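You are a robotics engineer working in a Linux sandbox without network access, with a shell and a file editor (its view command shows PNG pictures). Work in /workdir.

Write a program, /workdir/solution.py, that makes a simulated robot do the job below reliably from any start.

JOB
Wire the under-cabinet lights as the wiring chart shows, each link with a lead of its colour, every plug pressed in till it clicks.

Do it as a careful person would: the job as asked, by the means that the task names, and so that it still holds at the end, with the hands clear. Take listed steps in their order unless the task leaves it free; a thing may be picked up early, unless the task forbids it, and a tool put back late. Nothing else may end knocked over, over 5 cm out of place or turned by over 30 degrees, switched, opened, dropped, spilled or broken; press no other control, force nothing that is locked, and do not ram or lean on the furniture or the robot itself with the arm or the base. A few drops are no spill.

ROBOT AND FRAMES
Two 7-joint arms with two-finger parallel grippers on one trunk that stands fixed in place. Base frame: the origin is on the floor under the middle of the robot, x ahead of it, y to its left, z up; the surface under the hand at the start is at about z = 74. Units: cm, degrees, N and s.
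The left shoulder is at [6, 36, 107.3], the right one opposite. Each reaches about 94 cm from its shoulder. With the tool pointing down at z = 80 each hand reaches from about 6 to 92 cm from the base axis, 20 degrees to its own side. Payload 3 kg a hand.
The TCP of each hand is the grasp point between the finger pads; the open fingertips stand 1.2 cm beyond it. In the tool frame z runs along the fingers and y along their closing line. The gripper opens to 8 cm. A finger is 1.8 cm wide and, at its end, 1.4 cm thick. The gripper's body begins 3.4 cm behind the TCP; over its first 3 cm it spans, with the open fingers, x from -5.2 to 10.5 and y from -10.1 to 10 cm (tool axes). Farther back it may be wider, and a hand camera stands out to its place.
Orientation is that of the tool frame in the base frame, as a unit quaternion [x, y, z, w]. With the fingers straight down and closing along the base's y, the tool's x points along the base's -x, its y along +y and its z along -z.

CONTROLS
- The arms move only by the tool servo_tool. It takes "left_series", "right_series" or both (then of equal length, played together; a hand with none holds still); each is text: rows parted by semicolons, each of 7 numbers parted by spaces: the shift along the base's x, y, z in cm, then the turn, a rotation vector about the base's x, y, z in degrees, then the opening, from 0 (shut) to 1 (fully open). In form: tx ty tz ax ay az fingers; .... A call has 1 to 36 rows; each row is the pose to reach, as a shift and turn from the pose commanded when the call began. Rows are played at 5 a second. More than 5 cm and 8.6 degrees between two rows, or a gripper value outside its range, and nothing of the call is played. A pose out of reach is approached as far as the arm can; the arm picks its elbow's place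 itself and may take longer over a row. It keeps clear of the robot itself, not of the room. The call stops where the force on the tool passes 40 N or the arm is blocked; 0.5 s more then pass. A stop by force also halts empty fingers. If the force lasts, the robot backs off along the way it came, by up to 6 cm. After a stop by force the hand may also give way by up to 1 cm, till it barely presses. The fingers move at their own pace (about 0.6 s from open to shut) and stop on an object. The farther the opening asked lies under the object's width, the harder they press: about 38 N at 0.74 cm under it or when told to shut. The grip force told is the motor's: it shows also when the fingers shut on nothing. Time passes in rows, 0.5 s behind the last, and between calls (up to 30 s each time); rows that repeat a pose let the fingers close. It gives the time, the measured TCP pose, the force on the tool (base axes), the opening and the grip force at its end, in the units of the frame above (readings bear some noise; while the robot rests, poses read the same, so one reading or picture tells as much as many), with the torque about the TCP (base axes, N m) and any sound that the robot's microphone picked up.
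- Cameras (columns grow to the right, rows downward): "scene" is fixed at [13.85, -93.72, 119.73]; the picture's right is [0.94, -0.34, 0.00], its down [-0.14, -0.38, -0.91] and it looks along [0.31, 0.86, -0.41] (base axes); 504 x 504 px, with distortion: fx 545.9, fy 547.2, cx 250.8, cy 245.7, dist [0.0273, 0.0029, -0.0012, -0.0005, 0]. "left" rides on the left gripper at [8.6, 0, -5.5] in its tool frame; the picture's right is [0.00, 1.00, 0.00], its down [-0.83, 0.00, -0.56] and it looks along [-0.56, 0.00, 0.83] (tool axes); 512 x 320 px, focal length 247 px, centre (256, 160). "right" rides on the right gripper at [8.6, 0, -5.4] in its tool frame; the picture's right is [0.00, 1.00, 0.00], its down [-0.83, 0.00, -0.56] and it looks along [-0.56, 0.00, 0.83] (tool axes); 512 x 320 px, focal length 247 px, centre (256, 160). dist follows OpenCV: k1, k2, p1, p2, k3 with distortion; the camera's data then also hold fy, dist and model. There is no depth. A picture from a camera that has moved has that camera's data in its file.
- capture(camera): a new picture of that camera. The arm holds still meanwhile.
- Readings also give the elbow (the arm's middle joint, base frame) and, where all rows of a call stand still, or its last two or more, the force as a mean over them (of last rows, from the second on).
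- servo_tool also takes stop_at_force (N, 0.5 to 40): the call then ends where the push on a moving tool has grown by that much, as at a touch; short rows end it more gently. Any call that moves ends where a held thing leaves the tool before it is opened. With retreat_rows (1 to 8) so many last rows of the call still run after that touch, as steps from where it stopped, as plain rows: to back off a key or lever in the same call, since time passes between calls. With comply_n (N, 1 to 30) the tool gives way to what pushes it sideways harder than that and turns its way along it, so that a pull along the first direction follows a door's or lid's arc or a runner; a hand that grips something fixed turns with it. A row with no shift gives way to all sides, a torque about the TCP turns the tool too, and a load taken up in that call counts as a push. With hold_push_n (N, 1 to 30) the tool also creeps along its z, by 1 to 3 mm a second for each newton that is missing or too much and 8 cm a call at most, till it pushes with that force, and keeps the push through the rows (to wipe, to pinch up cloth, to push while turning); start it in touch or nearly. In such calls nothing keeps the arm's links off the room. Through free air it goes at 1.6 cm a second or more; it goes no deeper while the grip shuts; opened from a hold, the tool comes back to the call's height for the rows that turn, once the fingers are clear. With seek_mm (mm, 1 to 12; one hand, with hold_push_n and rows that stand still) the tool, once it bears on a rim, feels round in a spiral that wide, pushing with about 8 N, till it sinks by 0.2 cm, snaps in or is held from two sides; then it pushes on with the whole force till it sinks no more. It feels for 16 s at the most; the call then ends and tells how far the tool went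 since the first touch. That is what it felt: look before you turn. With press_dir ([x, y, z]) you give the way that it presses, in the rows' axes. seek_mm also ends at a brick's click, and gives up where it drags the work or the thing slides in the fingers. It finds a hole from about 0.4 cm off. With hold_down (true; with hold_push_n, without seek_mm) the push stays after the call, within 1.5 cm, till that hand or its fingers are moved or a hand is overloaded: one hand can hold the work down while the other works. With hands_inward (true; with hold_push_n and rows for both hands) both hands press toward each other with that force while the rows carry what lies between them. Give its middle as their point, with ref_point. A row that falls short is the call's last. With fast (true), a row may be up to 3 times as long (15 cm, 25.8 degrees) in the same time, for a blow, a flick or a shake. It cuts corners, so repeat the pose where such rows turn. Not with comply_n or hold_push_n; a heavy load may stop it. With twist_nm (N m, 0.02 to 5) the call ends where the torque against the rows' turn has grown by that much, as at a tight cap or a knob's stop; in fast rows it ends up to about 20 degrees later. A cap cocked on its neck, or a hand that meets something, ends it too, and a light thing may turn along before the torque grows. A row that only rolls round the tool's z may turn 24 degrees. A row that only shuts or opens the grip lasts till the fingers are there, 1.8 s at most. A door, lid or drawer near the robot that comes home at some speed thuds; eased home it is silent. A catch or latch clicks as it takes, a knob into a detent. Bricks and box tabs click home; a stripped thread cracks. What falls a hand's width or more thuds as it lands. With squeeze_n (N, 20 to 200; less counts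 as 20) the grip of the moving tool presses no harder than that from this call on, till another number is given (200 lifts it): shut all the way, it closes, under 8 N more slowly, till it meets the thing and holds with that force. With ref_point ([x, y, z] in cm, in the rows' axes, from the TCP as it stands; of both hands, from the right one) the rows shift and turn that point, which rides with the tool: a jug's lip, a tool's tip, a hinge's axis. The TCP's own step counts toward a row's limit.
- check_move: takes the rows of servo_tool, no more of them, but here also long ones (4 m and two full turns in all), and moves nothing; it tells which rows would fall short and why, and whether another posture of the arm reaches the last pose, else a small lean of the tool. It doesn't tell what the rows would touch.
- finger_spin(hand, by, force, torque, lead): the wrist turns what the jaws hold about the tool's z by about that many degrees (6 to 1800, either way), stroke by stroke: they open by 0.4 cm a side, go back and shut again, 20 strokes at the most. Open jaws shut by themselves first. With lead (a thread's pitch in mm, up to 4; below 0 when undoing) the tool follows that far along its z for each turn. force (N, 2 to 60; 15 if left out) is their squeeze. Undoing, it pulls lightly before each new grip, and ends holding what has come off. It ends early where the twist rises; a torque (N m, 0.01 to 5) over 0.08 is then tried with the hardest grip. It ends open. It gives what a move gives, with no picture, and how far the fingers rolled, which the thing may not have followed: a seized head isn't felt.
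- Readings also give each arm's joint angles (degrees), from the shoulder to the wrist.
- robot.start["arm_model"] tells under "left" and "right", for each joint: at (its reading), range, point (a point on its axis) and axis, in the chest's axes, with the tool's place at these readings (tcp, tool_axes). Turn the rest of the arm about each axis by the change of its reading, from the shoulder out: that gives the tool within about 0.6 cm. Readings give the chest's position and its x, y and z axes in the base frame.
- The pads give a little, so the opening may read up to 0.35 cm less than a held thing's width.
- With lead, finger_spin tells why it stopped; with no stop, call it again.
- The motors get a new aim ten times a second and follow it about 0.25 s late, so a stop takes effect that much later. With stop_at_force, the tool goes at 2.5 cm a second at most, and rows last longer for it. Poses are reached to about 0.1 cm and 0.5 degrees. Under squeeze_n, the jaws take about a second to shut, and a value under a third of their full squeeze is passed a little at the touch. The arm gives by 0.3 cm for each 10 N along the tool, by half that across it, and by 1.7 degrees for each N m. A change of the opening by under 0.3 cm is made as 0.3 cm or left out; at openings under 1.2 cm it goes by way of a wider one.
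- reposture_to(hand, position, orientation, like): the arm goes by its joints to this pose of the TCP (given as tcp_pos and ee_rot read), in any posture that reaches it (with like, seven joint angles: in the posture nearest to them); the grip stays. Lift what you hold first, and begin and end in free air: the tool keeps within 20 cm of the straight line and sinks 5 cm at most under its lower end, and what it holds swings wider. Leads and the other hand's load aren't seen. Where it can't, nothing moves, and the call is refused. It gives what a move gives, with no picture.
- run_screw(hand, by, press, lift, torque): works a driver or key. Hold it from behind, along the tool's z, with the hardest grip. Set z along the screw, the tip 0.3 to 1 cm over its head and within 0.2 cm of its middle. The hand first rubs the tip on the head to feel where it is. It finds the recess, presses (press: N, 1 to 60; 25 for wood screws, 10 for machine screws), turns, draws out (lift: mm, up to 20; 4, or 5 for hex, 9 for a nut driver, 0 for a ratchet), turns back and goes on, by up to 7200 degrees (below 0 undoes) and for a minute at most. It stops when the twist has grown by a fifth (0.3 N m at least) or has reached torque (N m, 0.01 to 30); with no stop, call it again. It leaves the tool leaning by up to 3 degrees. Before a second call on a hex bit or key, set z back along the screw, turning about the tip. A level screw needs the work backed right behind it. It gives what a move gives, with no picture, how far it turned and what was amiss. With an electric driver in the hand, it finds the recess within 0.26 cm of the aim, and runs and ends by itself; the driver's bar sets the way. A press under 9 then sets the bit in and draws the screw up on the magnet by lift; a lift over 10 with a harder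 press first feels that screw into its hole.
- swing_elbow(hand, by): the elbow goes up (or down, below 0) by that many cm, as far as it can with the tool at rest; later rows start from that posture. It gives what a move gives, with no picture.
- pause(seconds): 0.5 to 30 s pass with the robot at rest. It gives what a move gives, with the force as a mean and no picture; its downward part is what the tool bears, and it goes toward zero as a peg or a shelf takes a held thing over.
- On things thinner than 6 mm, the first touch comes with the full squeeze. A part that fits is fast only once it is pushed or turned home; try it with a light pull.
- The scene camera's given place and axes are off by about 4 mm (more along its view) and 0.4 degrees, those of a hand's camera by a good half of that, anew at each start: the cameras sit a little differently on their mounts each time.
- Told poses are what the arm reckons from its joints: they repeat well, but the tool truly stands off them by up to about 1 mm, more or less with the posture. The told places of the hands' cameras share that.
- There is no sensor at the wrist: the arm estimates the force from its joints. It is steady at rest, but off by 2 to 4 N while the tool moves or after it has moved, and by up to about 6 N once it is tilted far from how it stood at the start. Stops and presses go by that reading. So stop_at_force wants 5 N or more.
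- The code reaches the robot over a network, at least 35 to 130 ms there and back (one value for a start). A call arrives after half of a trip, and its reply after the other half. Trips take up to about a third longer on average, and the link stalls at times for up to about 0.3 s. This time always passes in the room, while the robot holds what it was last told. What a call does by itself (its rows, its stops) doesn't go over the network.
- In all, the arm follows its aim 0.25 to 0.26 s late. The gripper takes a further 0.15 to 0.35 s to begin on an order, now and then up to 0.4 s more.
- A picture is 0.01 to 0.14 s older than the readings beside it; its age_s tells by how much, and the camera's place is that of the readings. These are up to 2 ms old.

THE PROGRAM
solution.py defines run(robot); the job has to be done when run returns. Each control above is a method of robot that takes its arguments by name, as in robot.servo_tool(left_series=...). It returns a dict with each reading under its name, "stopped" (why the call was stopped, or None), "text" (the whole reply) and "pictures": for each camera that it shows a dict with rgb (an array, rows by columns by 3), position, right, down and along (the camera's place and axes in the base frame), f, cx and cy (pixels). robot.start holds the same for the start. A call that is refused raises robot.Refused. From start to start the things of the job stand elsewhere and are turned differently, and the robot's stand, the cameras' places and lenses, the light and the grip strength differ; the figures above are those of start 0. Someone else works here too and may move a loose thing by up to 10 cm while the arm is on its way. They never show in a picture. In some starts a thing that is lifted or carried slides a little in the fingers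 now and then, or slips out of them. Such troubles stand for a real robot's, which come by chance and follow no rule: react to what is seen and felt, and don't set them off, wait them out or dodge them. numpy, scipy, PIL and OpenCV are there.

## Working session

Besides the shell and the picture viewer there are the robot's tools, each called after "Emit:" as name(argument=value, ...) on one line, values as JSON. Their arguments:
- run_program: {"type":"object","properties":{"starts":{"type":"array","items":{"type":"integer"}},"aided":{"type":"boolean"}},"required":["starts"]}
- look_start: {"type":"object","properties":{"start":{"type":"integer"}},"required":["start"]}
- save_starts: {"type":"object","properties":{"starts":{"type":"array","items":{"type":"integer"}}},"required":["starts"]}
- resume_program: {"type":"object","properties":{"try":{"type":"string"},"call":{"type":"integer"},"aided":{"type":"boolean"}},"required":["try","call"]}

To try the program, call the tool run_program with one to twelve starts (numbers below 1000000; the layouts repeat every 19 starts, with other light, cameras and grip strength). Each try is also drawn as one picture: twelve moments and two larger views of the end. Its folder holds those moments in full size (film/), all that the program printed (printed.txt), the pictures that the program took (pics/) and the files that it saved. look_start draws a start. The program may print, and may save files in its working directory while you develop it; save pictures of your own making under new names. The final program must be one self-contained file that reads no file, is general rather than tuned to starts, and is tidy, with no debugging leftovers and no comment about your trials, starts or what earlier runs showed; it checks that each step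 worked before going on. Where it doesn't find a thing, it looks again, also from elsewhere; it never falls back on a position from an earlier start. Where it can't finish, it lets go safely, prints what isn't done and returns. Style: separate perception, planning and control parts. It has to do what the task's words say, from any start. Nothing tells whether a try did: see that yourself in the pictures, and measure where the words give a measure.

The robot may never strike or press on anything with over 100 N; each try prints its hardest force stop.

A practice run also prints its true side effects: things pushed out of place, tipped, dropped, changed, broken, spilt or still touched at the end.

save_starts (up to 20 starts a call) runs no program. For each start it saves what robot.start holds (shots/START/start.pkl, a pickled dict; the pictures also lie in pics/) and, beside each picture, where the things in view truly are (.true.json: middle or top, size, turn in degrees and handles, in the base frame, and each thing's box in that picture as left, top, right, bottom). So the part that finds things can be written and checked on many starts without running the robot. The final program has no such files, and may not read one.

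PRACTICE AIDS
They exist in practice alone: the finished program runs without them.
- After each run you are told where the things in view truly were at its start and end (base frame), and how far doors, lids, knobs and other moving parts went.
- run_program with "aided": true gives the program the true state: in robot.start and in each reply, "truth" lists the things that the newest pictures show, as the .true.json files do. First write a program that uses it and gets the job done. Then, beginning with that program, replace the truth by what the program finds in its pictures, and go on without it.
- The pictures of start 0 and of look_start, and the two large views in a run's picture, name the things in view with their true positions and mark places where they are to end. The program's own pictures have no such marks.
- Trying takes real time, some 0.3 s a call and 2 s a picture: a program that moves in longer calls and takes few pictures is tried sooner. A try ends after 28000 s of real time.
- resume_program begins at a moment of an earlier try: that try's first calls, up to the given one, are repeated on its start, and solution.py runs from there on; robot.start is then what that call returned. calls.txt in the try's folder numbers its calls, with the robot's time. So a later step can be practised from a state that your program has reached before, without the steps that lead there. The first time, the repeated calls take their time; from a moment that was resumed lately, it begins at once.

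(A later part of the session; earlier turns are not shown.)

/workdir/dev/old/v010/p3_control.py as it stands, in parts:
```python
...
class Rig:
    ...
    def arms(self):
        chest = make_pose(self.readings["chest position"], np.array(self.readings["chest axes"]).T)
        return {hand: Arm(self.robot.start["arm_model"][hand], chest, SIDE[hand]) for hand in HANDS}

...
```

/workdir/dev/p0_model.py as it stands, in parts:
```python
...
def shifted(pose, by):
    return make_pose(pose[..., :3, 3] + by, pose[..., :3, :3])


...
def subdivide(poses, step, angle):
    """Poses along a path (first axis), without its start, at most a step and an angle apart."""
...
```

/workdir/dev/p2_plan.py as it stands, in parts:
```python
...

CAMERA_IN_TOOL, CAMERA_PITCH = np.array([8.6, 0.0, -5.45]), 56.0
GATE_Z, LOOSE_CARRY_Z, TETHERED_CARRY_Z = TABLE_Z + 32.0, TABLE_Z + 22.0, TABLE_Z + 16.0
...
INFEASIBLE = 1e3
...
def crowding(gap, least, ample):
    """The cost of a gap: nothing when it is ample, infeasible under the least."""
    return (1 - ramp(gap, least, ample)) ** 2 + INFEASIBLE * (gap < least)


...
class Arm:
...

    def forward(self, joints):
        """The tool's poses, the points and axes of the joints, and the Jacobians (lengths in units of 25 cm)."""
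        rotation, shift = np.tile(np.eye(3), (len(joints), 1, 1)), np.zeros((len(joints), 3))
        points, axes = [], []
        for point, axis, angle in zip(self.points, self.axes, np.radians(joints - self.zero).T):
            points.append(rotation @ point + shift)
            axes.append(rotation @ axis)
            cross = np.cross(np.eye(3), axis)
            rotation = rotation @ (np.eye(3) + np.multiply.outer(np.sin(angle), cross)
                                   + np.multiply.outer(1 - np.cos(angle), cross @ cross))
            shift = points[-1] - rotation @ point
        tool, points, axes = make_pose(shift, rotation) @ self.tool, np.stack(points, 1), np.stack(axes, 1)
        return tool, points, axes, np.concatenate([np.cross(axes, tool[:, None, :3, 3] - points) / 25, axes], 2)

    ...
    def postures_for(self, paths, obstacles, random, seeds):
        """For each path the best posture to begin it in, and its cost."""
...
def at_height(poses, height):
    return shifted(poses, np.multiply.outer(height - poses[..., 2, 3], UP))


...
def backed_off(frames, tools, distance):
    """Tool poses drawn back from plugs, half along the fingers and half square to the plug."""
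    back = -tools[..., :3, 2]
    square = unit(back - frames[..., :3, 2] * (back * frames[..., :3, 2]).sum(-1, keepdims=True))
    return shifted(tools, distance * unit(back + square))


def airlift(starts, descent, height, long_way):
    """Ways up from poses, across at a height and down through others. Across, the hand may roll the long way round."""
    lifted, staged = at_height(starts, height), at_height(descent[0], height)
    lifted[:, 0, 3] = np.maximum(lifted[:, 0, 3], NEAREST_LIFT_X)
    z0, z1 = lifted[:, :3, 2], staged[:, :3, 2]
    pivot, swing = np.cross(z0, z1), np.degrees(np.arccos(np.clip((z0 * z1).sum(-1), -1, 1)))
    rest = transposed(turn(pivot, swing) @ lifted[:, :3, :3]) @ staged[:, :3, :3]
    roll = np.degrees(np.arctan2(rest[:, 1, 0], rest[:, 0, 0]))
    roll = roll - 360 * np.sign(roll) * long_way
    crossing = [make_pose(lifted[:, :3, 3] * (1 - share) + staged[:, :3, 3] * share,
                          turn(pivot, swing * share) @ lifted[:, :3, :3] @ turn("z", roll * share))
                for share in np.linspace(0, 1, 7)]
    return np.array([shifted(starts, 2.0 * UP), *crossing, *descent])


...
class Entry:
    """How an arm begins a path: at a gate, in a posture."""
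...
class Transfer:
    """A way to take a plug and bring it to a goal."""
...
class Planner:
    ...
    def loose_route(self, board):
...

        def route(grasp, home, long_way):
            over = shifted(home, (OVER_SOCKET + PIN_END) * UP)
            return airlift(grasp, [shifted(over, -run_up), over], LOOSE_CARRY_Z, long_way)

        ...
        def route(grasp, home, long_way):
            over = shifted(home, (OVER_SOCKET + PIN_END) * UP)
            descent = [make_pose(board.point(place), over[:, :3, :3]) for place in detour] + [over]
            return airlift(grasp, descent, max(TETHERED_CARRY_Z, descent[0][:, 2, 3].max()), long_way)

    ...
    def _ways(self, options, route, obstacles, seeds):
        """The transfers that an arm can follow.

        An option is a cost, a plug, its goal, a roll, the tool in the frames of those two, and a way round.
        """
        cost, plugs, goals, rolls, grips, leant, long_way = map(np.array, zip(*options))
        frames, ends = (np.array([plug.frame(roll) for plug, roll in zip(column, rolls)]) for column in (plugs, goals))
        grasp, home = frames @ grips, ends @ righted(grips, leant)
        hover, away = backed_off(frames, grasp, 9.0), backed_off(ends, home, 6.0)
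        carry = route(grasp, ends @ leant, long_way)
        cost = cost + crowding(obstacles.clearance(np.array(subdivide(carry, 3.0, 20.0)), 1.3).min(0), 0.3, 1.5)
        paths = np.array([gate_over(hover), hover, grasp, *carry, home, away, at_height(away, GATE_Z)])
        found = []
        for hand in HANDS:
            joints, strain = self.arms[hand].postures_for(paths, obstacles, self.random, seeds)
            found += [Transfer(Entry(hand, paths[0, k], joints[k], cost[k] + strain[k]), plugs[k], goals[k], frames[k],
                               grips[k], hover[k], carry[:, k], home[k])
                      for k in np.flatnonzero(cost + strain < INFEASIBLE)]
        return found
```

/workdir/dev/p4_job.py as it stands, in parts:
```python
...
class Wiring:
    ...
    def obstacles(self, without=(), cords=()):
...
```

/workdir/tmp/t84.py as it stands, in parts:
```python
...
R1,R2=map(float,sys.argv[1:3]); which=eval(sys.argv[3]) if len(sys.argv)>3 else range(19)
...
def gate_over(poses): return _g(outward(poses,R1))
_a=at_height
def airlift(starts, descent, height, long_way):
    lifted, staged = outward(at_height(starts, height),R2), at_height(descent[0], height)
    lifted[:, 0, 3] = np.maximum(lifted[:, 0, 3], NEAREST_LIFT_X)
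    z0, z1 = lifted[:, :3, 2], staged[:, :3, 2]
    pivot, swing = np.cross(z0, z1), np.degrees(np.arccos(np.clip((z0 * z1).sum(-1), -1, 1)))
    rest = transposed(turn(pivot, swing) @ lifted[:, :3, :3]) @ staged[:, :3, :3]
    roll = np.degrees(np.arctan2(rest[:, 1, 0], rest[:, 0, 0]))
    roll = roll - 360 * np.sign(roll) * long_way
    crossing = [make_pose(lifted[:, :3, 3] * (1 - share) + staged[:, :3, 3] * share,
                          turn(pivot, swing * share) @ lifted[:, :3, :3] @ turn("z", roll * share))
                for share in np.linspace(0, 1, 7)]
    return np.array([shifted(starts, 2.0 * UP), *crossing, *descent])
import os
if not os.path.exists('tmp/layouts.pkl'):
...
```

```bash
cd /workdir && python - <<'E'
p='dev/p2_plan.py'; s=open(p).read()
s=s.replace('''    def forward(self, joints):
''','''    def unfolded(self, poses, reach):
        """Poses moved ahead as far as it takes to keep the wrist at this reach from the arm's own shoulder."""
        wrist = poses[..., :3, 3] - WRIST_BACK * poses[..., :3, 2] - self.shoulders[0]
        ahead = np.sqrt(np.maximum(reach ** 2 - (wrist[..., 1:] ** 2).sum(-1), 0)) - wrist[..., 0]
        return shifted(poses, np.multiply.outer(np.maximum(ahead, 0), [1, 0, 0]))

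    def forward(self, joints):
''')
s=s.replace("CAMERA_IN_TOOL, CAMERA_PITCH = np.array([8.6, 0.0, -5.45]), 56.0","CAMERA_IN_TOOL, CAMERA_PITCH, WRIST_BACK = np.array([8.6, 0.0, -5.45]), 56.0, 21.0")
s=s.replace("def airlift(starts, descent, height, long_way):","def airlift(arm, starts, descent, height, long_way):")
s=s.replace("lifted, staged = at_height(starts, height), at_height(descent[0], height)","lifted, staged = arm.unfolded(at_height(starts, height), 30.0), at_height(descent[0], height)")
s=s.replace("def route(grasp, home, long_way):","def route(arm, grasp, home, long_way):").replace("return airlift(grasp,","return airlift(arm, grasp,")
old=s[s.index("        hover, away = backed_off(frames, grasp, 9.0)"):]
new='''        away, found = backed_off(ends, home, 6.0), []
        for hand, arm in self.arms.items():
            hover, carry = arm.unfolded(backed_off(frames, grasp, 9.0), 26.0), route(arm, grasp, ends @ leant, long_way)
            paths = np.array([arm.unfolded(gate_over(hover), 33.0), hover, backed_off(frames, grasp, 6.0), grasp,
                              *carry, home, away, at_height(away, GATE_Z)])
            joints, strain = arm.postures_for(paths, obstacles, self.random, seeds)
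            clearance = obstacles.clearance(np.array(subdivide(carry, 3.0, 20.0)), 1.3).min(0)
            total = cost + strain + crowding(clearance, 0.3, 1.5)
            found += [Transfer(Entry(hand, paths[0, k], joints[k], total[k]), plugs[k], goals[k], frames[k],
                               grips[k], hover[k], carry[:, k], home[k]) for k in np.flatnonzero(total < INFEASIBLE)]
        return found
'''
s=s.replace(old,new)
open(p,'w').write(s)
t=open('tmp/t84.py').read()
a=t.index('R1,R2='); b=t.index('import os')
t=t[:a]+"which=eval(sys.argv[1])\n"+t[b:]
open('tmp/t84.py','w').write(t)
E
export OMP_NUM_THREADS=1 OPENBLAS_NUM_THREADS=1; (python tmp/t84.py "[6,0,9,1,13]" > tmp/a2.txt & python tmp/t84.py "[8,11,14,15,12]" > tmp/a3.txt; wait); cat tmp/a2.txt tmp/a3.txt
```

```text
 6 x49 r  2.0 s40  | r  2.5 s-58 | l  2.9 s-65 | r  4.5 s46  | r 21.3 s-65 | r  2.0 s40 
 0 x50 l  2.4 s40  | r  1.8 s40  | r  3.3 s-58 | r  2.9 s46  | r  2.1 s40  | l  2.2 s40 
 9 x50 r  2.1 s40  | l  2.8 s-58 | l  3.6 s-75 | r  4.6 s-65 | l  3.6 s40  | l  2.2 s40 
 1 x54 l  1.9 s40  | l  2.8 s-58 | l  1.9 s40  | r  2.8 s46  | l  2.7 s46  | l  2.1 s40 
13 x54 r  2.8 s40  | r  1.9 s40  | l  2.4 s40  | r  3.6 s40  | r  2.9 s46  | l  2.4 s40 
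 8 x50 r  1.8 s40  | l  2.5 s40  | l  2.9 s-65 | r  3.0 s40  | l  3.8 s-58 | l  2.1 s46 
11 x60 l  1.8 s40  | r  3.0 s-58 | l  2.5 s-58 | l  2.9 s46  | l  5.8 s-58 | l  2.0 s40 
14 x50 l  3.6 s46  | l  2.6 s40  | l  3.2 s46  | r  2.3 s40  | r  2.3 s40  | l  2.2 s40 
15 x60 r  2.6 s46  | r  2.3 s46  | l  2.5 s-58 | r  2.5 s40  | l  3.5 s-65 | r  1.8 s40 
12 x55 l  1.7 s40  | l  2.4 s40  | l  2.0 s40  | l  2.5 s40  | r  2.3 s40  | l  2.2 s40 
```

```bash
cd /workdir; ls; ls dev dev/old; wc -l dev/p*.py; cat dev/p2_plan.py
```

```text
dev
pics
runs
shots
solution.py
start0
tmp
dev:
base0.py
build.py
hook.py
land.py
load.py
old
p0_model.py
p1_percept.py
p2_plan.py
p3_control.py
p4_job.py
rec.py
resume.py
st.py
tr.py
vp.py
vs.py
vu.py
vv.py

dev/old:
p0_model.py
p1_percept.py
p2_plan.py
p3_control.py
p4_job.py
v010
v011
v015
v021
v028
v031
v036
v037
v050
v051
v054
  246 dev/p0_model.py
  428 dev/p1_percept.py
  504 dev/p2_plan.py
  116 dev/p3_control.py
  489 dev/p4_job.py
 1783 total

# ======================================================================================================
# Planning
# ======================================================================================================

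CAMERA_IN_TOOL, CAMERA_PITCH, WRIST_BACK = np.array([8.6, 0.0, -5.45]), 56.0, 21.0
GATE_Z, LOOSE_CARRY_Z, TETHERED_CARRY_Z = TABLE_Z + 32.0, TABLE_Z + 22.0, TABLE_Z + 16.0
GRIP_BACK, OVER_SOCKET, NEAREST_LIFT_X = 3.1, 1.8, 39.0
FACE_OFFSET, SEATED_OFFSET, EDGE_OFFSET = 0.93, 0.75, 0.55
FULL_WIDTH, APPROACH_WIDTH, RELEASE_WIDTH = 8.0, 2.9, 2.2
INFEASIBLE = 1e3

# Places (board frame) that a tethered plug from the hub's far side passes on its way to a socket. Coming straight over
# the hub, the hand would drive the cord's slack ahead of it and under the plug; from the side, it keeps it behind.
DETOURS = {
    "sink IN": ((0.9, -4.4, 17.0), (10.9, -3.4, 17.0), (10.9, 6.9, 16.0)),
    "range IN": ((0.9, 3.5, 17.0), (10.9, 2.5, 17.0), (10.9, -6.9, 16.0)),
}

# Sockets in which a plug bound for the back row may rest, to be gripped anew more steeply than on the table.
RESTS = {"sink IN": ("hub IN", "hub 3"), "range IN": ("hub 3",), "range OUT": ("nook IN",)}


def crowding(gap, least, ample):
    """The cost of a gap: nothing when it is ample, infeasible under the least."""
    return (1 - ramp(gap, least, ample)) ** 2 + INFEASIBLE * (gap < least)


def edge_points(boxes, spacing):
    """Points along the edges of boxes."""
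    points = []
    for low, high in boxes:
        for a, b in itertools.combinations(box_corners(low, high), 2):
            if np.count_nonzero(a != b) == 1:
                points.append(np.linspace(a, b, 1 + int(np.ceil(np.linalg.norm(a - b) / spacing))))
    return np.unique(np.round(np.concatenate(points), 2), axis=0)


def cord_between(one, other):
    """The likely run of the cord between two plugs: a smooth curve of the cord's length."""
    a, b, share = one.at(RELIEF_END), other.at(RELIEF_END), np.linspace(0, 1, 26)[:, None]
    for reach in np.arange(2.0, 18.0, 0.5):
        curve = ((1 - share) ** 3 * a + 3 * share * (1 - share) ** 2 * (a - reach * one.axis)
                 + 3 * share ** 2 * (1 - share) * (b - reach * other.axis) + share ** 3 * b)
        if np.linalg.norm(np.diff(curve, axis=0), axis=1).sum() > CORD_LENGTH - 2:
            break
    return curve


def tether(seated, free):
    """The likely run of a cord from a seated plug to a free one, which it leaves straight; without its last part."""
    a, apex, share = seated.at(RELIEF_END), free.at(RELIEF_END + 11), np.linspace(0, 1, 13)[:, None]
    curve = (1 - share) ** 2 * a + 2 * share * (1 - share) * (a - 6 * seated.axis) + share ** 2 * apex
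    return np.r_[curve, free.at(RELIEF_END + np.arange(10, 5, -1))]


def cord_piece(colour, point, along, board):
    """A piece of cord as if it were a plug, so placed that a grip on that plug takes the cord at this point."""
    axis, height = unit(along * [1, 1, 0]), max(point[2], board.place[2] + 0.55)
    return Plug(colour, np.r_[point[:2], height] + (GRIP_BACK - BODY_MIDDLE) * axis, axis)


def covers(upper, lower):
    """Whether a lead lies on another: where two cross, the cord that its plug holds up runs over the other's loop."""
    legs = np.concatenate([plug.at(np.arange(11.0)) for plug in upper])
    return upper != lower and np.linalg.norm((cord_between(*lower)[4:-4, None] - legs)[..., :2], axis=-1).min() < 1.2


class Obstacles:
    """The table, the board, the chart and seated plugs, which are firm, and loose plugs and cords, which give way."""

    def __init__(self, board, seated=(), loose=(), cords=()):
        self.board = board
        self.boxes = [standing_box(box) for box in (PLATE, KNOB, *(box for box, _ in DEVICES))]
        corners = np.concatenate([box_corners(*box)[1::2] for box in self.boxes])
        self.firm = np.concatenate([np.c_[to_outer(board.pose, corners), np.zeros(len(corners))],
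                                    *map(self._spheres, seated)])
        self.loose = np.concatenate([np.zeros((0, 4)), *map(self._spheres, loose)])
        cords = np.concatenate([np.zeros((0, 3)), *cords])
        self.cords = np.c_[cords, np.full(len(cords), CORD_RADIUS)]

    @staticmethod
    def _spheres(plug):
        return np.c_[plug.at([0.4, 1.5, 2.3, 3.1, 4.3]), [0.3, 0.75, 0.75, 0.75, 0.35]]

    def distance(self, points, boxes):
        """Distance of points from the table, the chart, the next workplace and boxes on the board."""
        local = to_inner(self.board.pose, points).astype(np.float32)
        x, y, z = np.moveaxis(local, -1, 0)
        lean = np.radians(CHART_LEAN)
        chart = np.maximum.reduce([(CHART_FOOT - x) * np.cos(lean) + z * np.sin(lean), z - CHART_TOP,
                                   np.abs(y) - CHART_HALF_WIDTH])
        distance = np.minimum.reduce([z, chart, box_distance(local, *standing_box(NEIGHBOUR))])
        near = (z < max(high[2] for _, high in boxes) + 12) & (x > -12)
        distance[near] = np.minimum.reduce([distance[near]] + [box_distance(local[near], *box) for box in boxes])
        return distance

    def headroom(self, points):
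        """Distance of points from the table, the chart and the room that the board takes with its plugs in."""
        return self.distance(points, [standing_box(PLATE[:4] + (8.5,))])

    def room_around(self, points):
        """Distance of points from the nearest loose plug or cord."""
        things = np.concatenate([self.loose, self.cords])
        return np.linalg.norm(points[:, None] - things[:, :3], axis=-1).min(1, initial=20.0)

    @staticmethod
    def _from_hand(poses, width, spheres):
        """Gaps between the hand at poses and those of the spheres that lie near any of them."""
        places = poses[..., :3, 3].reshape(-1, 3)
        spheres = spheres[box_distance(spheres[:, :3], places.min(0), places.max(0)) < 18]
        local = to_inner(poses, spheres[:, :3]).astype(np.float32)
        distances = [box_distance(local, *box) for box in HAND_BOXES + finger_boxes(width)]
        return np.minimum.reduce(distances) - spheres[:, 3]

    def clearance(self, poses, width):
        """Least gap between the hand at these poses and the firm things."""
        outline = np.concatenate([edge_points(HAND_BOXES, 1.5), edge_points(finger_boxes(width), 1.2)])
        return np.minimum(self.distance(to_outer(poses, outline), self.boxes).min(-1),
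                          self._from_hand(poses, width, self.firm).min(-1, initial=20.0))

    def squeeze(self, poses, width):
        """Least gap between the hand at these poses and the loose plugs."""
        return self._from_hand(poses, width, self.loose).min(-1, initial=20.0)

    def brush(self, poses, width):
        """How much the hand at these poses would push cords and, worse, loose plugs aside."""
        cords, plugs = (np.minimum(self._from_hand(poses, width, spheres) - 0.5, 0)
                        for spheres in (self.cords, self.loose))
        return np.sqrt((cords ** 2).sum(-1) + 25 * (plugs ** 2).sum(-1))


class Arm:
    """The kinematics of one arm, for many postures at once."""

    def __init__(self, model, chest, side):
        self.side, self.zero = side, np.array(model["at"], float)
        self.low, self.high = np.array(model["range"], float).T
        self.points = to_outer(chest, model["point"])
        self.axes = unit(np.array(model["axis"], float) @ chest[:3, :3].T)
        self.tool = chest @ make_pose(model["tcp"], Rotation.from_matrix(np.array(model["tool_axes"]).T).as_matrix())
        self.shoulders = to_outer(chest, np.array(model["point"][1]) * [[1, 1, 1], [1, -1, 1]])

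    def unfolded(self, poses, reach):
        """Poses moved ahead as far as it takes to keep the wrist at this reach from the arm's own shoulder."""
        wrist = poses[..., :3, 3] - WRIST_BACK * poses[..., :3, 2] - self.shoulders[0]
        ahead = np.sqrt(np.maximum(reach ** 2 - (wrist[..., 1:] ** 2).sum(-1), 0)) - wrist[..., 0]
        return shifted(poses, np.multiply.outer(np.maximum(ahead, 0), [1, 0, 0]))

    def forward(self, joints):
        """The tool's poses, the points and axes of the joints, and the Jacobians (lengths in units of 25 cm)."""
        rotation, shift = np.tile(np.eye(3), (len(joints), 1, 1)), np.zeros((len(joints), 3))
        points, axes = [], []
        for point, axis, angle in zip(self.points, self.axes, np.radians(joints - self.zero).T):
            points.append(rotation @ point + shift)
            axes.append(rotation @ axis)
            cross = np.cross(np.eye(3), axis)
            rotation = rotation @ (np.eye(3) + np.multiply.outer(np.sin(angle), cross)
                                   + np.multiply.outer(1 - np.cos(angle), cross @ cross))
            shift = points[-1] - rotation @ point
        tool, points, axes = make_pose(shift, rotation) @ self.tool, np.stack(points, 1), np.stack(axes, 1)
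        return tool, points, axes, np.concatenate([np.cross(axes, tool[:, None, :3, 3] - points) / 25, axes], 2)

    def solve(self, joints, targets, rounds, centring):
        """Postures near the given ones that reach the targets, drawn a little toward the joints' middles."""
        middle, half = (self.low + self.high) / 2, (self.high - self.low) / 2
        for left in range(rounds, 0, -1):
            tool, _, _, jacobian = self.forward(joints)
            error = np.c_[(targets[:, :3, 3] - tool[:, :3, 3]) / 25,
                          np.radians(rotation_vector(targets[:, :3, :3] @ transposed(tool[:, :3, :3])))]
            error /= np.maximum(1, np.linalg.norm(error, axis=1, keepdims=True) / 0.5)
            wish = -centring * (left > 1) * ((joints - middle) / half) ** 3
            error -= (wish[:, None] @ jacobian)[:, 0]
            weights = np.linalg.solve(transposed(jacobian) @ jacobian + 1e-3 * np.eye(6), error[..., None])
            joints = np.clip(joints + np.degrees(wish + (jacobian @ weights)[..., 0]), self.low, self.high)
        return joints

    def strain(self, joints, targets, obstacles):
        """The cost of postures: for nearness to the joints' ends, to a singularity and to things."""
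        tool, points, axes, jacobian = self.forward(joints)
        distance, angle = pose_gap(tool, targets)
        margin = np.minimum(joints - self.low, self.high - joints)
        dexterity = np.sqrt(np.abs(np.linalg.eigvalsh(transposed(jacobian) @ jacobian)[:, 0]))
        elbow, wrist, bulge = points[:, 3], points[:, 5], -7.5 * self.side * axes[:, 5]
        links = np.stack([tool[:, :3, 3] - back * tool[:, :3, 2] for back in (16, 25)]
                         + [wrist, wrist + bulge, 0.75 * wrist + 0.25 * elbow + 0.7 * bulge,
                            0.4 * wrist + 0.6 * elbow, elbow], 1)
        to_columns = np.min([box_distance(links, top - 40 * UP, top + 10 * UP) for top in self.shoulders], (0, 2))
        gap = np.minimum(obstacles.headroom(links).min(1) - 6.0, to_columns - 16.0)
        return (crowding(margin, 4, 30).sum(1) + 1.5 * crowding(dexterity, 0.08, 0.35) + 1.5 * crowding(gap, 0, 5)
                + INFEASIBLE * ((distance > 0.5) | (angle > 2)))

    def track(self, joints, paths, obstacles):
        """The worst strain on each path (second axis; the first runs along it) when it is begun in these postures."""
        joints = self.solve(joints, paths[0], 2, 0.0)
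        cost, alive = np.zeros(len(joints)), np.arange(len(joints))
        for targets in [paths[0], *subdivide(paths, 7.0, 15.0)]:
            before, joints = joints, self.solve(joints, targets[alive], 3, 0.005)
            whirl = (np.abs(joints - before)[:, :6].max(1) / 40) ** 2
            cost[alive] = np.maximum(cost[alive], self.strain(joints, targets[alive], obstacles) + whirl)
            alive, joints = alive[cost[alive] < INFEASIBLE], joints[cost[alive] < INFEASIBLE]
            if not len(alive):
                break
        return cost

    def postures_for(self, paths, obstacles, random, seeds):
        """For each path the best posture to begin it in, and its cost."""
        count = paths.shape[1]
        paths = np.repeat(paths, seeds, axis=1)
        spread = random.uniform(-1, 1, (count * seeds, 7)) * [70, 40, 70, 40, 160, 40, 150]
        first = self.solve(np.clip([0, 10, 0, 115, 0, 50, -45] + spread, self.low, self.high), paths[0], 30, 0.2)
        cost = self.track(first, paths, obstacles)
        best = cost.reshape(count, seeds).argmin(1) + seeds * np.arange(count)
        return first[best], cost[best]


def viewpoint(target, azimuth, elevation, distance):
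    """The tool's pose at which its camera looks at a target; at azimuth 0 it looks from the robot's side."""
    rotation = turn("z", azimuth) @ turn("y", elevation - CAMERA_PITCH) @ DOWN
    along = turn("z", azimuth) @ turn("y", elevation) @ [1.0, 0.0, 0.0]
    return make_pose(np.asarray(target) - distance * along - rotation @ CAMERA_IN_TOOL, rotation)


def gate_over(poses):
    """Poses high over these, where the arm is free to change its posture."""
    place = poses[..., :3, 3]
    return make_pose(np.stack([np.clip(place[..., 0], 44, 58), place[..., 1], np.maximum(place[..., 2], GATE_Z)], -1),
                     poses[..., :3, :3])


def at_height(poses, height):
    return shifted(poses, np.multiply.outer(height - poses[..., 2, 3], UP))


def grip_pose(slant, offset):
    """The tool in a plug's frame: slanted against the plug (above 0 with the camera on the pin's side)."""
    slant = np.asarray(slant, float)
    return make_pose(np.stack(np.broadcast_arrays(np.sign(slant) * offset, 0.0, -GRIP_BACK), -1), turn("y", -slant))


def leaning(grip, lean):
    """A grip with its plug leant about the tip, so that the hand stands more upright."""
    return make_pose(np.zeros(3), turn("y", lean * np.sign(grip[0, 3]))) @ grip


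def righted(grip, leant):
    """The grip that a hand which held a plug leaning takes on it once it stands upright."""
    return make_pose(grip[..., :3, 3], leant[..., :3, :3])


def backed_off(frames, tools, distance):
    """Tool poses drawn back from plugs, half along the fingers and half square to the plug."""
    back = -tools[..., :3, 2]
    square = unit(back - frames[..., :3, 2] * (back * frames[..., :3, 2]).sum(-1, keepdims=True))
    return shifted(tools, distance * unit(back + square))


def airlift(arm, starts, descent, height, long_way):
    """Ways up from poses, across at a height and down through others. Across, the hand may roll the long way round."""
    lifted, staged = arm.unfolded(at_height(starts, height), 30.0), at_height(descent[0], height)
    lifted[:, 0, 3] = np.maximum(lifted[:, 0, 3], NEAREST_LIFT_X)
    z0, z1 = lifted[:, :3, 2], staged[:, :3, 2]
    pivot, swing = np.cross(z0, z1), np.degrees(np.arccos(np.clip((z0 * z1).sum(-1), -1, 1)))
    rest = transposed(turn(pivot, swing) @ lifted[:, :3, :3]) @ staged[:, :3, :3]
    roll = np.degrees(np.arctan2(rest[:, 1, 0], rest[:, 0, 0]))
    roll = roll - 360 * np.sign(roll) * long_way
    crossing = [make_pose(lifted[:, :3, 3] * (1 - share) + staged[:, :3, 3] * share,
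                          turn(pivot, swing * share) @ lifted[:, :3, :3] @ turn("z", roll * share))
                for share in np.linspace(0, 1, 7)]
    return np.array([shifted(starts, 2.0 * UP), *crossing, *descent])


@dataclass
class Entry:
    """How an arm begins a path: at a gate, in a posture."""
    hand: str
    gate: np.ndarray
    joints: np.ndarray
    cost: float


@dataclass
class Transfer:
    """A way to take a plug and bring it to a goal."""
    entry: Entry
    plug: Plug
    goal: Plug
    frame: np.ndarray       # the plug's frame, with y the way the fingers close
    grip: np.ndarray        # the tool in that frame
    hover: np.ndarray
    carry: np.ndarray       # the tool's poses after the grasp
    home: np.ndarray        # the tool on the plug at its goal

    @property
    def leans(self):
        """Whether the plug comes to its goal leaning."""
        return pose_gap(self.home @ np.linalg.inv(self.grip), self.goal.frame())[0] > 0.1

    def near_home(self, deeper, higher):
        """The tool's last pose, raised, and moved square to the plug so that this comes deeper between the fingers."""
        square = unit((self.home @ np.linalg.inv(self.grip))[:3, 0] * [1, 1, 0])
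        return shifted(self.home, higher * UP - deeper * np.sign(self.grip[0, 3]) * square)

    def delivered(self, width):
        """The plug at its goal, with its faces against the pads or, where the fingers stand wider, its edges."""
        x, y, _ = self.home[:3, 1] @ self.goal.frame()[:3, :3]
        roll = np.degrees(np.arctan2(-x, y)) - 45 * (width > 2.25 * BODY_HALF)
        return self.goal.rolled((roll + 45) % 90 - 45)


def cheapest_first(transfers):
    return sorted(transfers, key=lambda transfer: transfer.entry.cost)


class Planner:
    """Chooses the arm, the grasp, the way and the hand's bearing at the socket."""

    ARCH_BEARING = 68.0     # of a half-done link's cord from the board's edge, at which its free plug is best taken

    # Slants of the hand against a plug, with their costs. At a small slant the hand's body pushes the cord of a
    # raised plug, and with it the plug; below 0 that cord is apt to catch on the camera.
    LYING_SLANTS = {40: 0.1, 46: 0.2, 55: 0.4, 65: 0.7, 75: 1.3, -58: 0.5, -65: 0.7, -75: 1.3}
    RAISED_SLANTS = {34: 3.0, 42: 0.2, 50: 0.0, 60: 0.4, 72: 1.1, 80: 2.0, -50: 3.0, -60: 1.2, -72: 1.5, -80: 2.0}
    SEATED_SLANTS = {34: 0.3, 42: 0.1, 50: 0.0, 60: 0.3, -60: 1.2, -72: 1.5}
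    CORD_SLANTS = {90: 0.0, -90: 0.0, 75: 0.6, -75: 0.6}

    # Leans of a tethered plug as it meets its socket, with their costs: in the back row the hand has to stand steeply.
    LEANS = {0: 0.0, 8: 0.8, 16: 2.5}

    # A plug that slips kinks its cord, so a tethered one is rather made to land anew than moved at a higher cost.
    FAIR_COST = 6.0

    def __init__(self, arms):
        self.arms, self.random = arms, np.random.default_rng(0)
        self.variety = 0.0      # chance in the costs, so that a new try differs from a failed one

    def chance(self, count):
        return self.variety * self.random.random(count)

    def jitter(self, size):
        return size * self.variety * self.random.uniform(-1, 1)

    def can_follow(self, hand, joints, path, obstacles):
        """Whether the arm, from this posture, keeps clear of things and of its joints' ends on a path."""
        return self.arms[hand].track(np.array([joints], float), np.array(path)[:, None], obstacles)[0] < INFEASIBLE

    def tours(self, hands, poses, obstacles):
        """Ways to begin a round of viewpoints, best first."""
        path = np.array([gate_over(poses[0]), *poses, gate_over(poses[-1])])
        if obstacles.clearance(np.array(subdivide(path, 3.0, 15.0)), FULL_WIDTH).min() < 1.0:
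            return []
        entries = []
        for rank, hand in enumerate(hands):
            joints, cost = self.arms[hand].postures_for(path[:, None], obstacles, self.random, 60)
            entries += [Entry(hand, path[0], joints[0], cost[0] + 0.6 * rank)] * int(cost[0] < INFEASIBLE)
        return sorted(entries, key=lambda entry: entry.cost)

    def grasps(self, plug, obstacles, slants, rolls):
        """The costs, rolls, slants and offsets of the grips that can be had on a plug.

        A grip by two edges is less sure than one by two faces, and has to lie nearer to the middle of the pads.
        """
        roll, slant = np.array(list(itertools.product(rolls, slants)), float).T
        edgewise = np.sin(np.radians(2 * roll)) ** 2
        offset = np.where(edgewise > 0.5, EDGE_OFFSET, SEATED_OFFSET if obstacles.board.holds(plug) else FACE_OFFSET)
        frames = plug.frame() @ make_pose(np.zeros(3), turn("z", roll))
        tools = frames @ grip_pose(slant, offset)
        way_in = np.array([backed_off(frames, tools, distance) for distance in (1.5, 3.5, 6.0, 9.0)])
        cost = (crowding(obstacles.clearance(tools, APPROACH_WIDTH), 0.0, 0.8)
                + crowding(obstacles.clearance(way_in, APPROACH_WIDTH).min(0), 0.3, 1.5)
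                + 0.7 * obstacles.brush(np.array([tools, *way_in]), APPROACH_WIDTH).max(0)
                + INFEASIBLE * plug.lying * (obstacles.squeeze(tools, APPROACH_WIDTH) < -0.6)
                + edgewise ** 2 + np.array([slants[key] for key in slant]) + self.chance(len(roll)))
        return list(zip(*(column[cost < INFEASIBLE] for column in (cost, roll, slant, offset))))

    def insertions(self, seated, grip, leant, obstacles):
        """The rolls and frames of a plug in its socket, and their costs for a grip that meets it leaning."""
        rolls = np.arange(0, 360, 10.0)
        frames = seated.frame() @ make_pose(np.zeros(3), turn("z", rolls))
        home = frames @ righted(grip, leant)
        cost = (crowding(obstacles.clearance(np.array([frames @ leant, home]), RELEASE_WIDTH).min(0), 0.2, 1.2)
                + crowding(obstacles.clearance(backed_off(frames, home, 4.0), RELEASE_WIDTH), 0.3, 1.5)
                + 0.15 * obstacles.brush(home, RELEASE_WIDTH)
                + 0.6 * (1 + np.sign(grip[0, 3]) * frames[:, :3, 0] @ obstacles.board.pose[:3, 0]))
        return rolls, frames, cost + self.chance(len(rolls))

    def landing(self, seated, rolls, obstacles, bias, skew):
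        """The costs of rolls of a lead's only seated plug, by where its cord arches and lets the other plug land.

        The arch sags to the side toward which it is turned; turned nearly straight ahead, it may sag to either.
        """
        front, left = [[-1, 0, 0], [0, 1, 0]] @ (obstacles.board.pose[:3, :3] @ turn("z", skew)).T
        arch = (seated.frame()[:3, :3] @ turn("z", rolls))[:, :, 1]
        cost = 15 * (arch @ front - np.sin(np.radians(self.ARCH_BEARING))) ** 2 + np.maximum(bias * arch @ left, 0)
        for side in (left, -left):
            places = seated.centre + 3.5 * arch + 4.3 * front + 3.2 * side - 4.5 * UP
            cost += 4 * (arch @ side > -0.42) * (1 - ramp(obstacles.room_around(places), 1.5, 5.0)) ** 2
        return cost

    def transfers(self, plug, socket, at_plug, at_socket, tethered):
        """Ways to bring a plug over a socket, best first. Unless it is tethered, its cord bends toward its y."""
        board, by_grip, options = at_plug.board, {}, []
        seated, bias, skew = board.seated_plug(plug.colour, socket), self.jitter(6), self.jitter(30 * self.variety)
        if plug.lying:
            plug = plug.rolled(90 * round(plug.roll / 90) - plug.roll)
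            choices = self.LYING_SLANTS, range(0, 360, 10 if tethered else 90)
        elif board.holds(plug):
            choices = self.SEATED_SLANTS, range(0, 360, 90)
        else:
            choices = self.RAISED_SLANTS, range(0, 360, 15)
        for (grasp_cost, roll, slant, offset), lean in itertools.product(self.grasps(plug, at_plug, *choices),
                                                                         self.LEANS if tethered else [0]):
            grip = grip_pose(slant, offset)
            if (slant, offset, lean) not in by_grip:
                by_grip[slant, offset, lean] = self.insertions(seated, grip, leaning(grip, lean), at_socket)
            rolls, ends, cost = by_grip[slant, offset, lean]
            held = roll if offset == EDGE_OFFSET else 90 * round(roll / 90)     # the pads turn the faces their way
            if tethered:
                cost = cost + grasp_cost + self.LEANS[lean] + (pose_gap(plug.frame(roll), ends)[1] / 130) ** 2
            else:
                cost = cost + grasp_cost + self.landing(seated, rolls - held, at_socket, bias, skew)
            options += [(cost[k], plug.rolled(roll - held), seated.rolled(rolls[k] - held), held,
                         grip, leaning(grip, lean))
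                        for k in np.argsort(cost)[:12 if plug.lying else 4] if cost[k] < INFEASIBLE]
        if not tethered:
            return self._best_ways(options, self.loose_route(board), (False, True), at_socket)
        ways = self._best_ways(options, self.tethered_route(plug, socket, board), (False,), at_socket)
        return [transfer for transfer in ways if transfer.entry.cost < self.FAIR_COST + 3 * self.variety]

    def loose_route(self, board):
        """High enough for the other plug to hang free, down before the board, and in to the socket."""
        run_up = (6 + self.jitter(3)) * board.pose[:3, 0]

        def route(arm, grasp, home, long_way):
            over = shifted(home, (OVER_SOCKET + PIN_END) * UP)
            return airlift(arm, grasp, [shifted(over, -run_up), over], LOOSE_CARRY_Z, long_way)

        return route

    @staticmethod
    def tethered_route(plug, socket, board):
        """No higher than the cord allows, and round the plug's seated mate where it would have to pass over it."""
        detour, y = DETOURS.get(socket, ()), to_inner(board.pose, [plug.centre])[0, 1]
        if detour and abs(y - detour[0][1]) > abs(y - detour[-1][1]):
            detour = ()

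        def route(arm, grasp, home, long_way):
            over = shifted(home, (OVER_SOCKET + PIN_END) * UP)
            descent = [make_pose(board.point(place), over[:, :3, :3]) for place in detour] + [over]
            return airlift(arm, grasp, descent, max(TETHERED_CARRY_Z, descent[0][:, 2, 3].max()), long_way)

        return route

    def lay_downs(self, plug, cord, obstacles):
        """Ways to lift a lead by its cord and draw it out in free room, with its plugs trailing toward the board."""
        board, spots, options = obstacles.board, [], []
        for y in range(-36, 37, 4):
            room = obstacles.room_around(to_outer(board.pose, [(x, y, 0.5) for x in range(-26, -2, 3)])).min()
            spots.append((4 * (1 - ramp(room, 2, 9)) + abs(y) / 40 + self.chance(1)[0], y))
        for k in (8, 10, 12, 14, 16):
            piece = cord_piece(plug.colour, cord[k], cord[k + 1] - cord[k - 1], board)
            side = np.sign((plug.centre - cord[k]) @ piece.frame()[:3, 1])
            for cost, roll, slant, offset in self.grasps(piece, obstacles, self.CORD_SLANTS, (0, 180)):
                grip = grip_pose(slant, offset)
                for (crowd, y), bearing in itertools.product(sorted(spots)[:3], (-20, 0, 20)):
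                    along = board.pose[:3, :3] @ turn("z", bearing) @ [0.0, -side, 0.0]
                    goal = cord_piece(plug.colour, board.point((-25.0, y, 1.0)), along, board)
                    options.append((cost + crowd + abs(k - 12) / 4 + abs(bearing) / 40, piece, goal, roll, grip, grip))

        def route(arm, grasp, home, long_way):
            arc = [shifted(home, back * board.pose[:3, 0] + up * UP)
                   for back, up in ((19, 18), (9, 15), (3, 8), (0, 0))]
            return airlift(arm, grasp, arc, LOOSE_CARRY_Z, long_way)

        return self._best_ways(options, route, (False, True), obstacles)

    def _best_ways(self, options, route, long_ways, obstacles):
        """Transfers for the cheapest options; where there are few, postures are searched for more widely."""
        options, found = sorted(options, key=lambda option: option[0]), []
        for first, seeds in ((0, 12), (40, 12), (80, 12), (120, 12), (0, 60), (40, 60), (160, 20)):
            if first < len(options) and (len(found) < 6 or found[0].entry.cost > options[first][0] + 1.5 * seeds / 12):
                batch = [option + (way,) for option in options[first:first + 40] for way in long_ways]
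                found = cheapest_first(found + self._ways(batch, route, obstacles, seeds))
        return found

    def _ways(self, options, route, obstacles, seeds):
        """The transfers that an arm can follow.

        An option is a cost, a plug, its goal, a roll, the tool in the frames of those two, and a way round.
        """
        cost, plugs, goals, rolls, grips, leant, long_way = map(np.array, zip(*options))
        frames, ends = (np.array([plug.frame(roll) for plug, roll in zip(column, rolls)]) for column in (plugs, goals))
        grasp, home = frames @ grips, ends @ righted(grips, leant)
        away, found = backed_off(ends, home, 6.0), []
        for hand, arm in self.arms.items():
            hover, carry = arm.unfolded(backed_off(frames, grasp, 9.0), 26.0), route(arm, grasp, ends @ leant, long_way)
            paths = np.array([arm.unfolded(gate_over(hover), 33.0), hover, backed_off(frames, grasp, 6.0), grasp,
                              *carry, home, away, at_height(away, GATE_Z)])
            joints, strain = arm.postures_for(paths, obstacles, self.random, seeds)
            clearance = obstacles.clearance(np.array(subdivide(carry, 3.0, 20.0)), 1.3).min(0)
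            total = cost + strain + crowding(clearance, 0.3, 1.5)
            found += [Transfer(Entry(hand, paths[0, k], joints[k], total[k]), plugs[k], goals[k], frames[k],
                               grips[k], hover[k], carry[:, k], home[k]) for k in np.flatnonzero(total < INFEASIBLE)]
        return found
```

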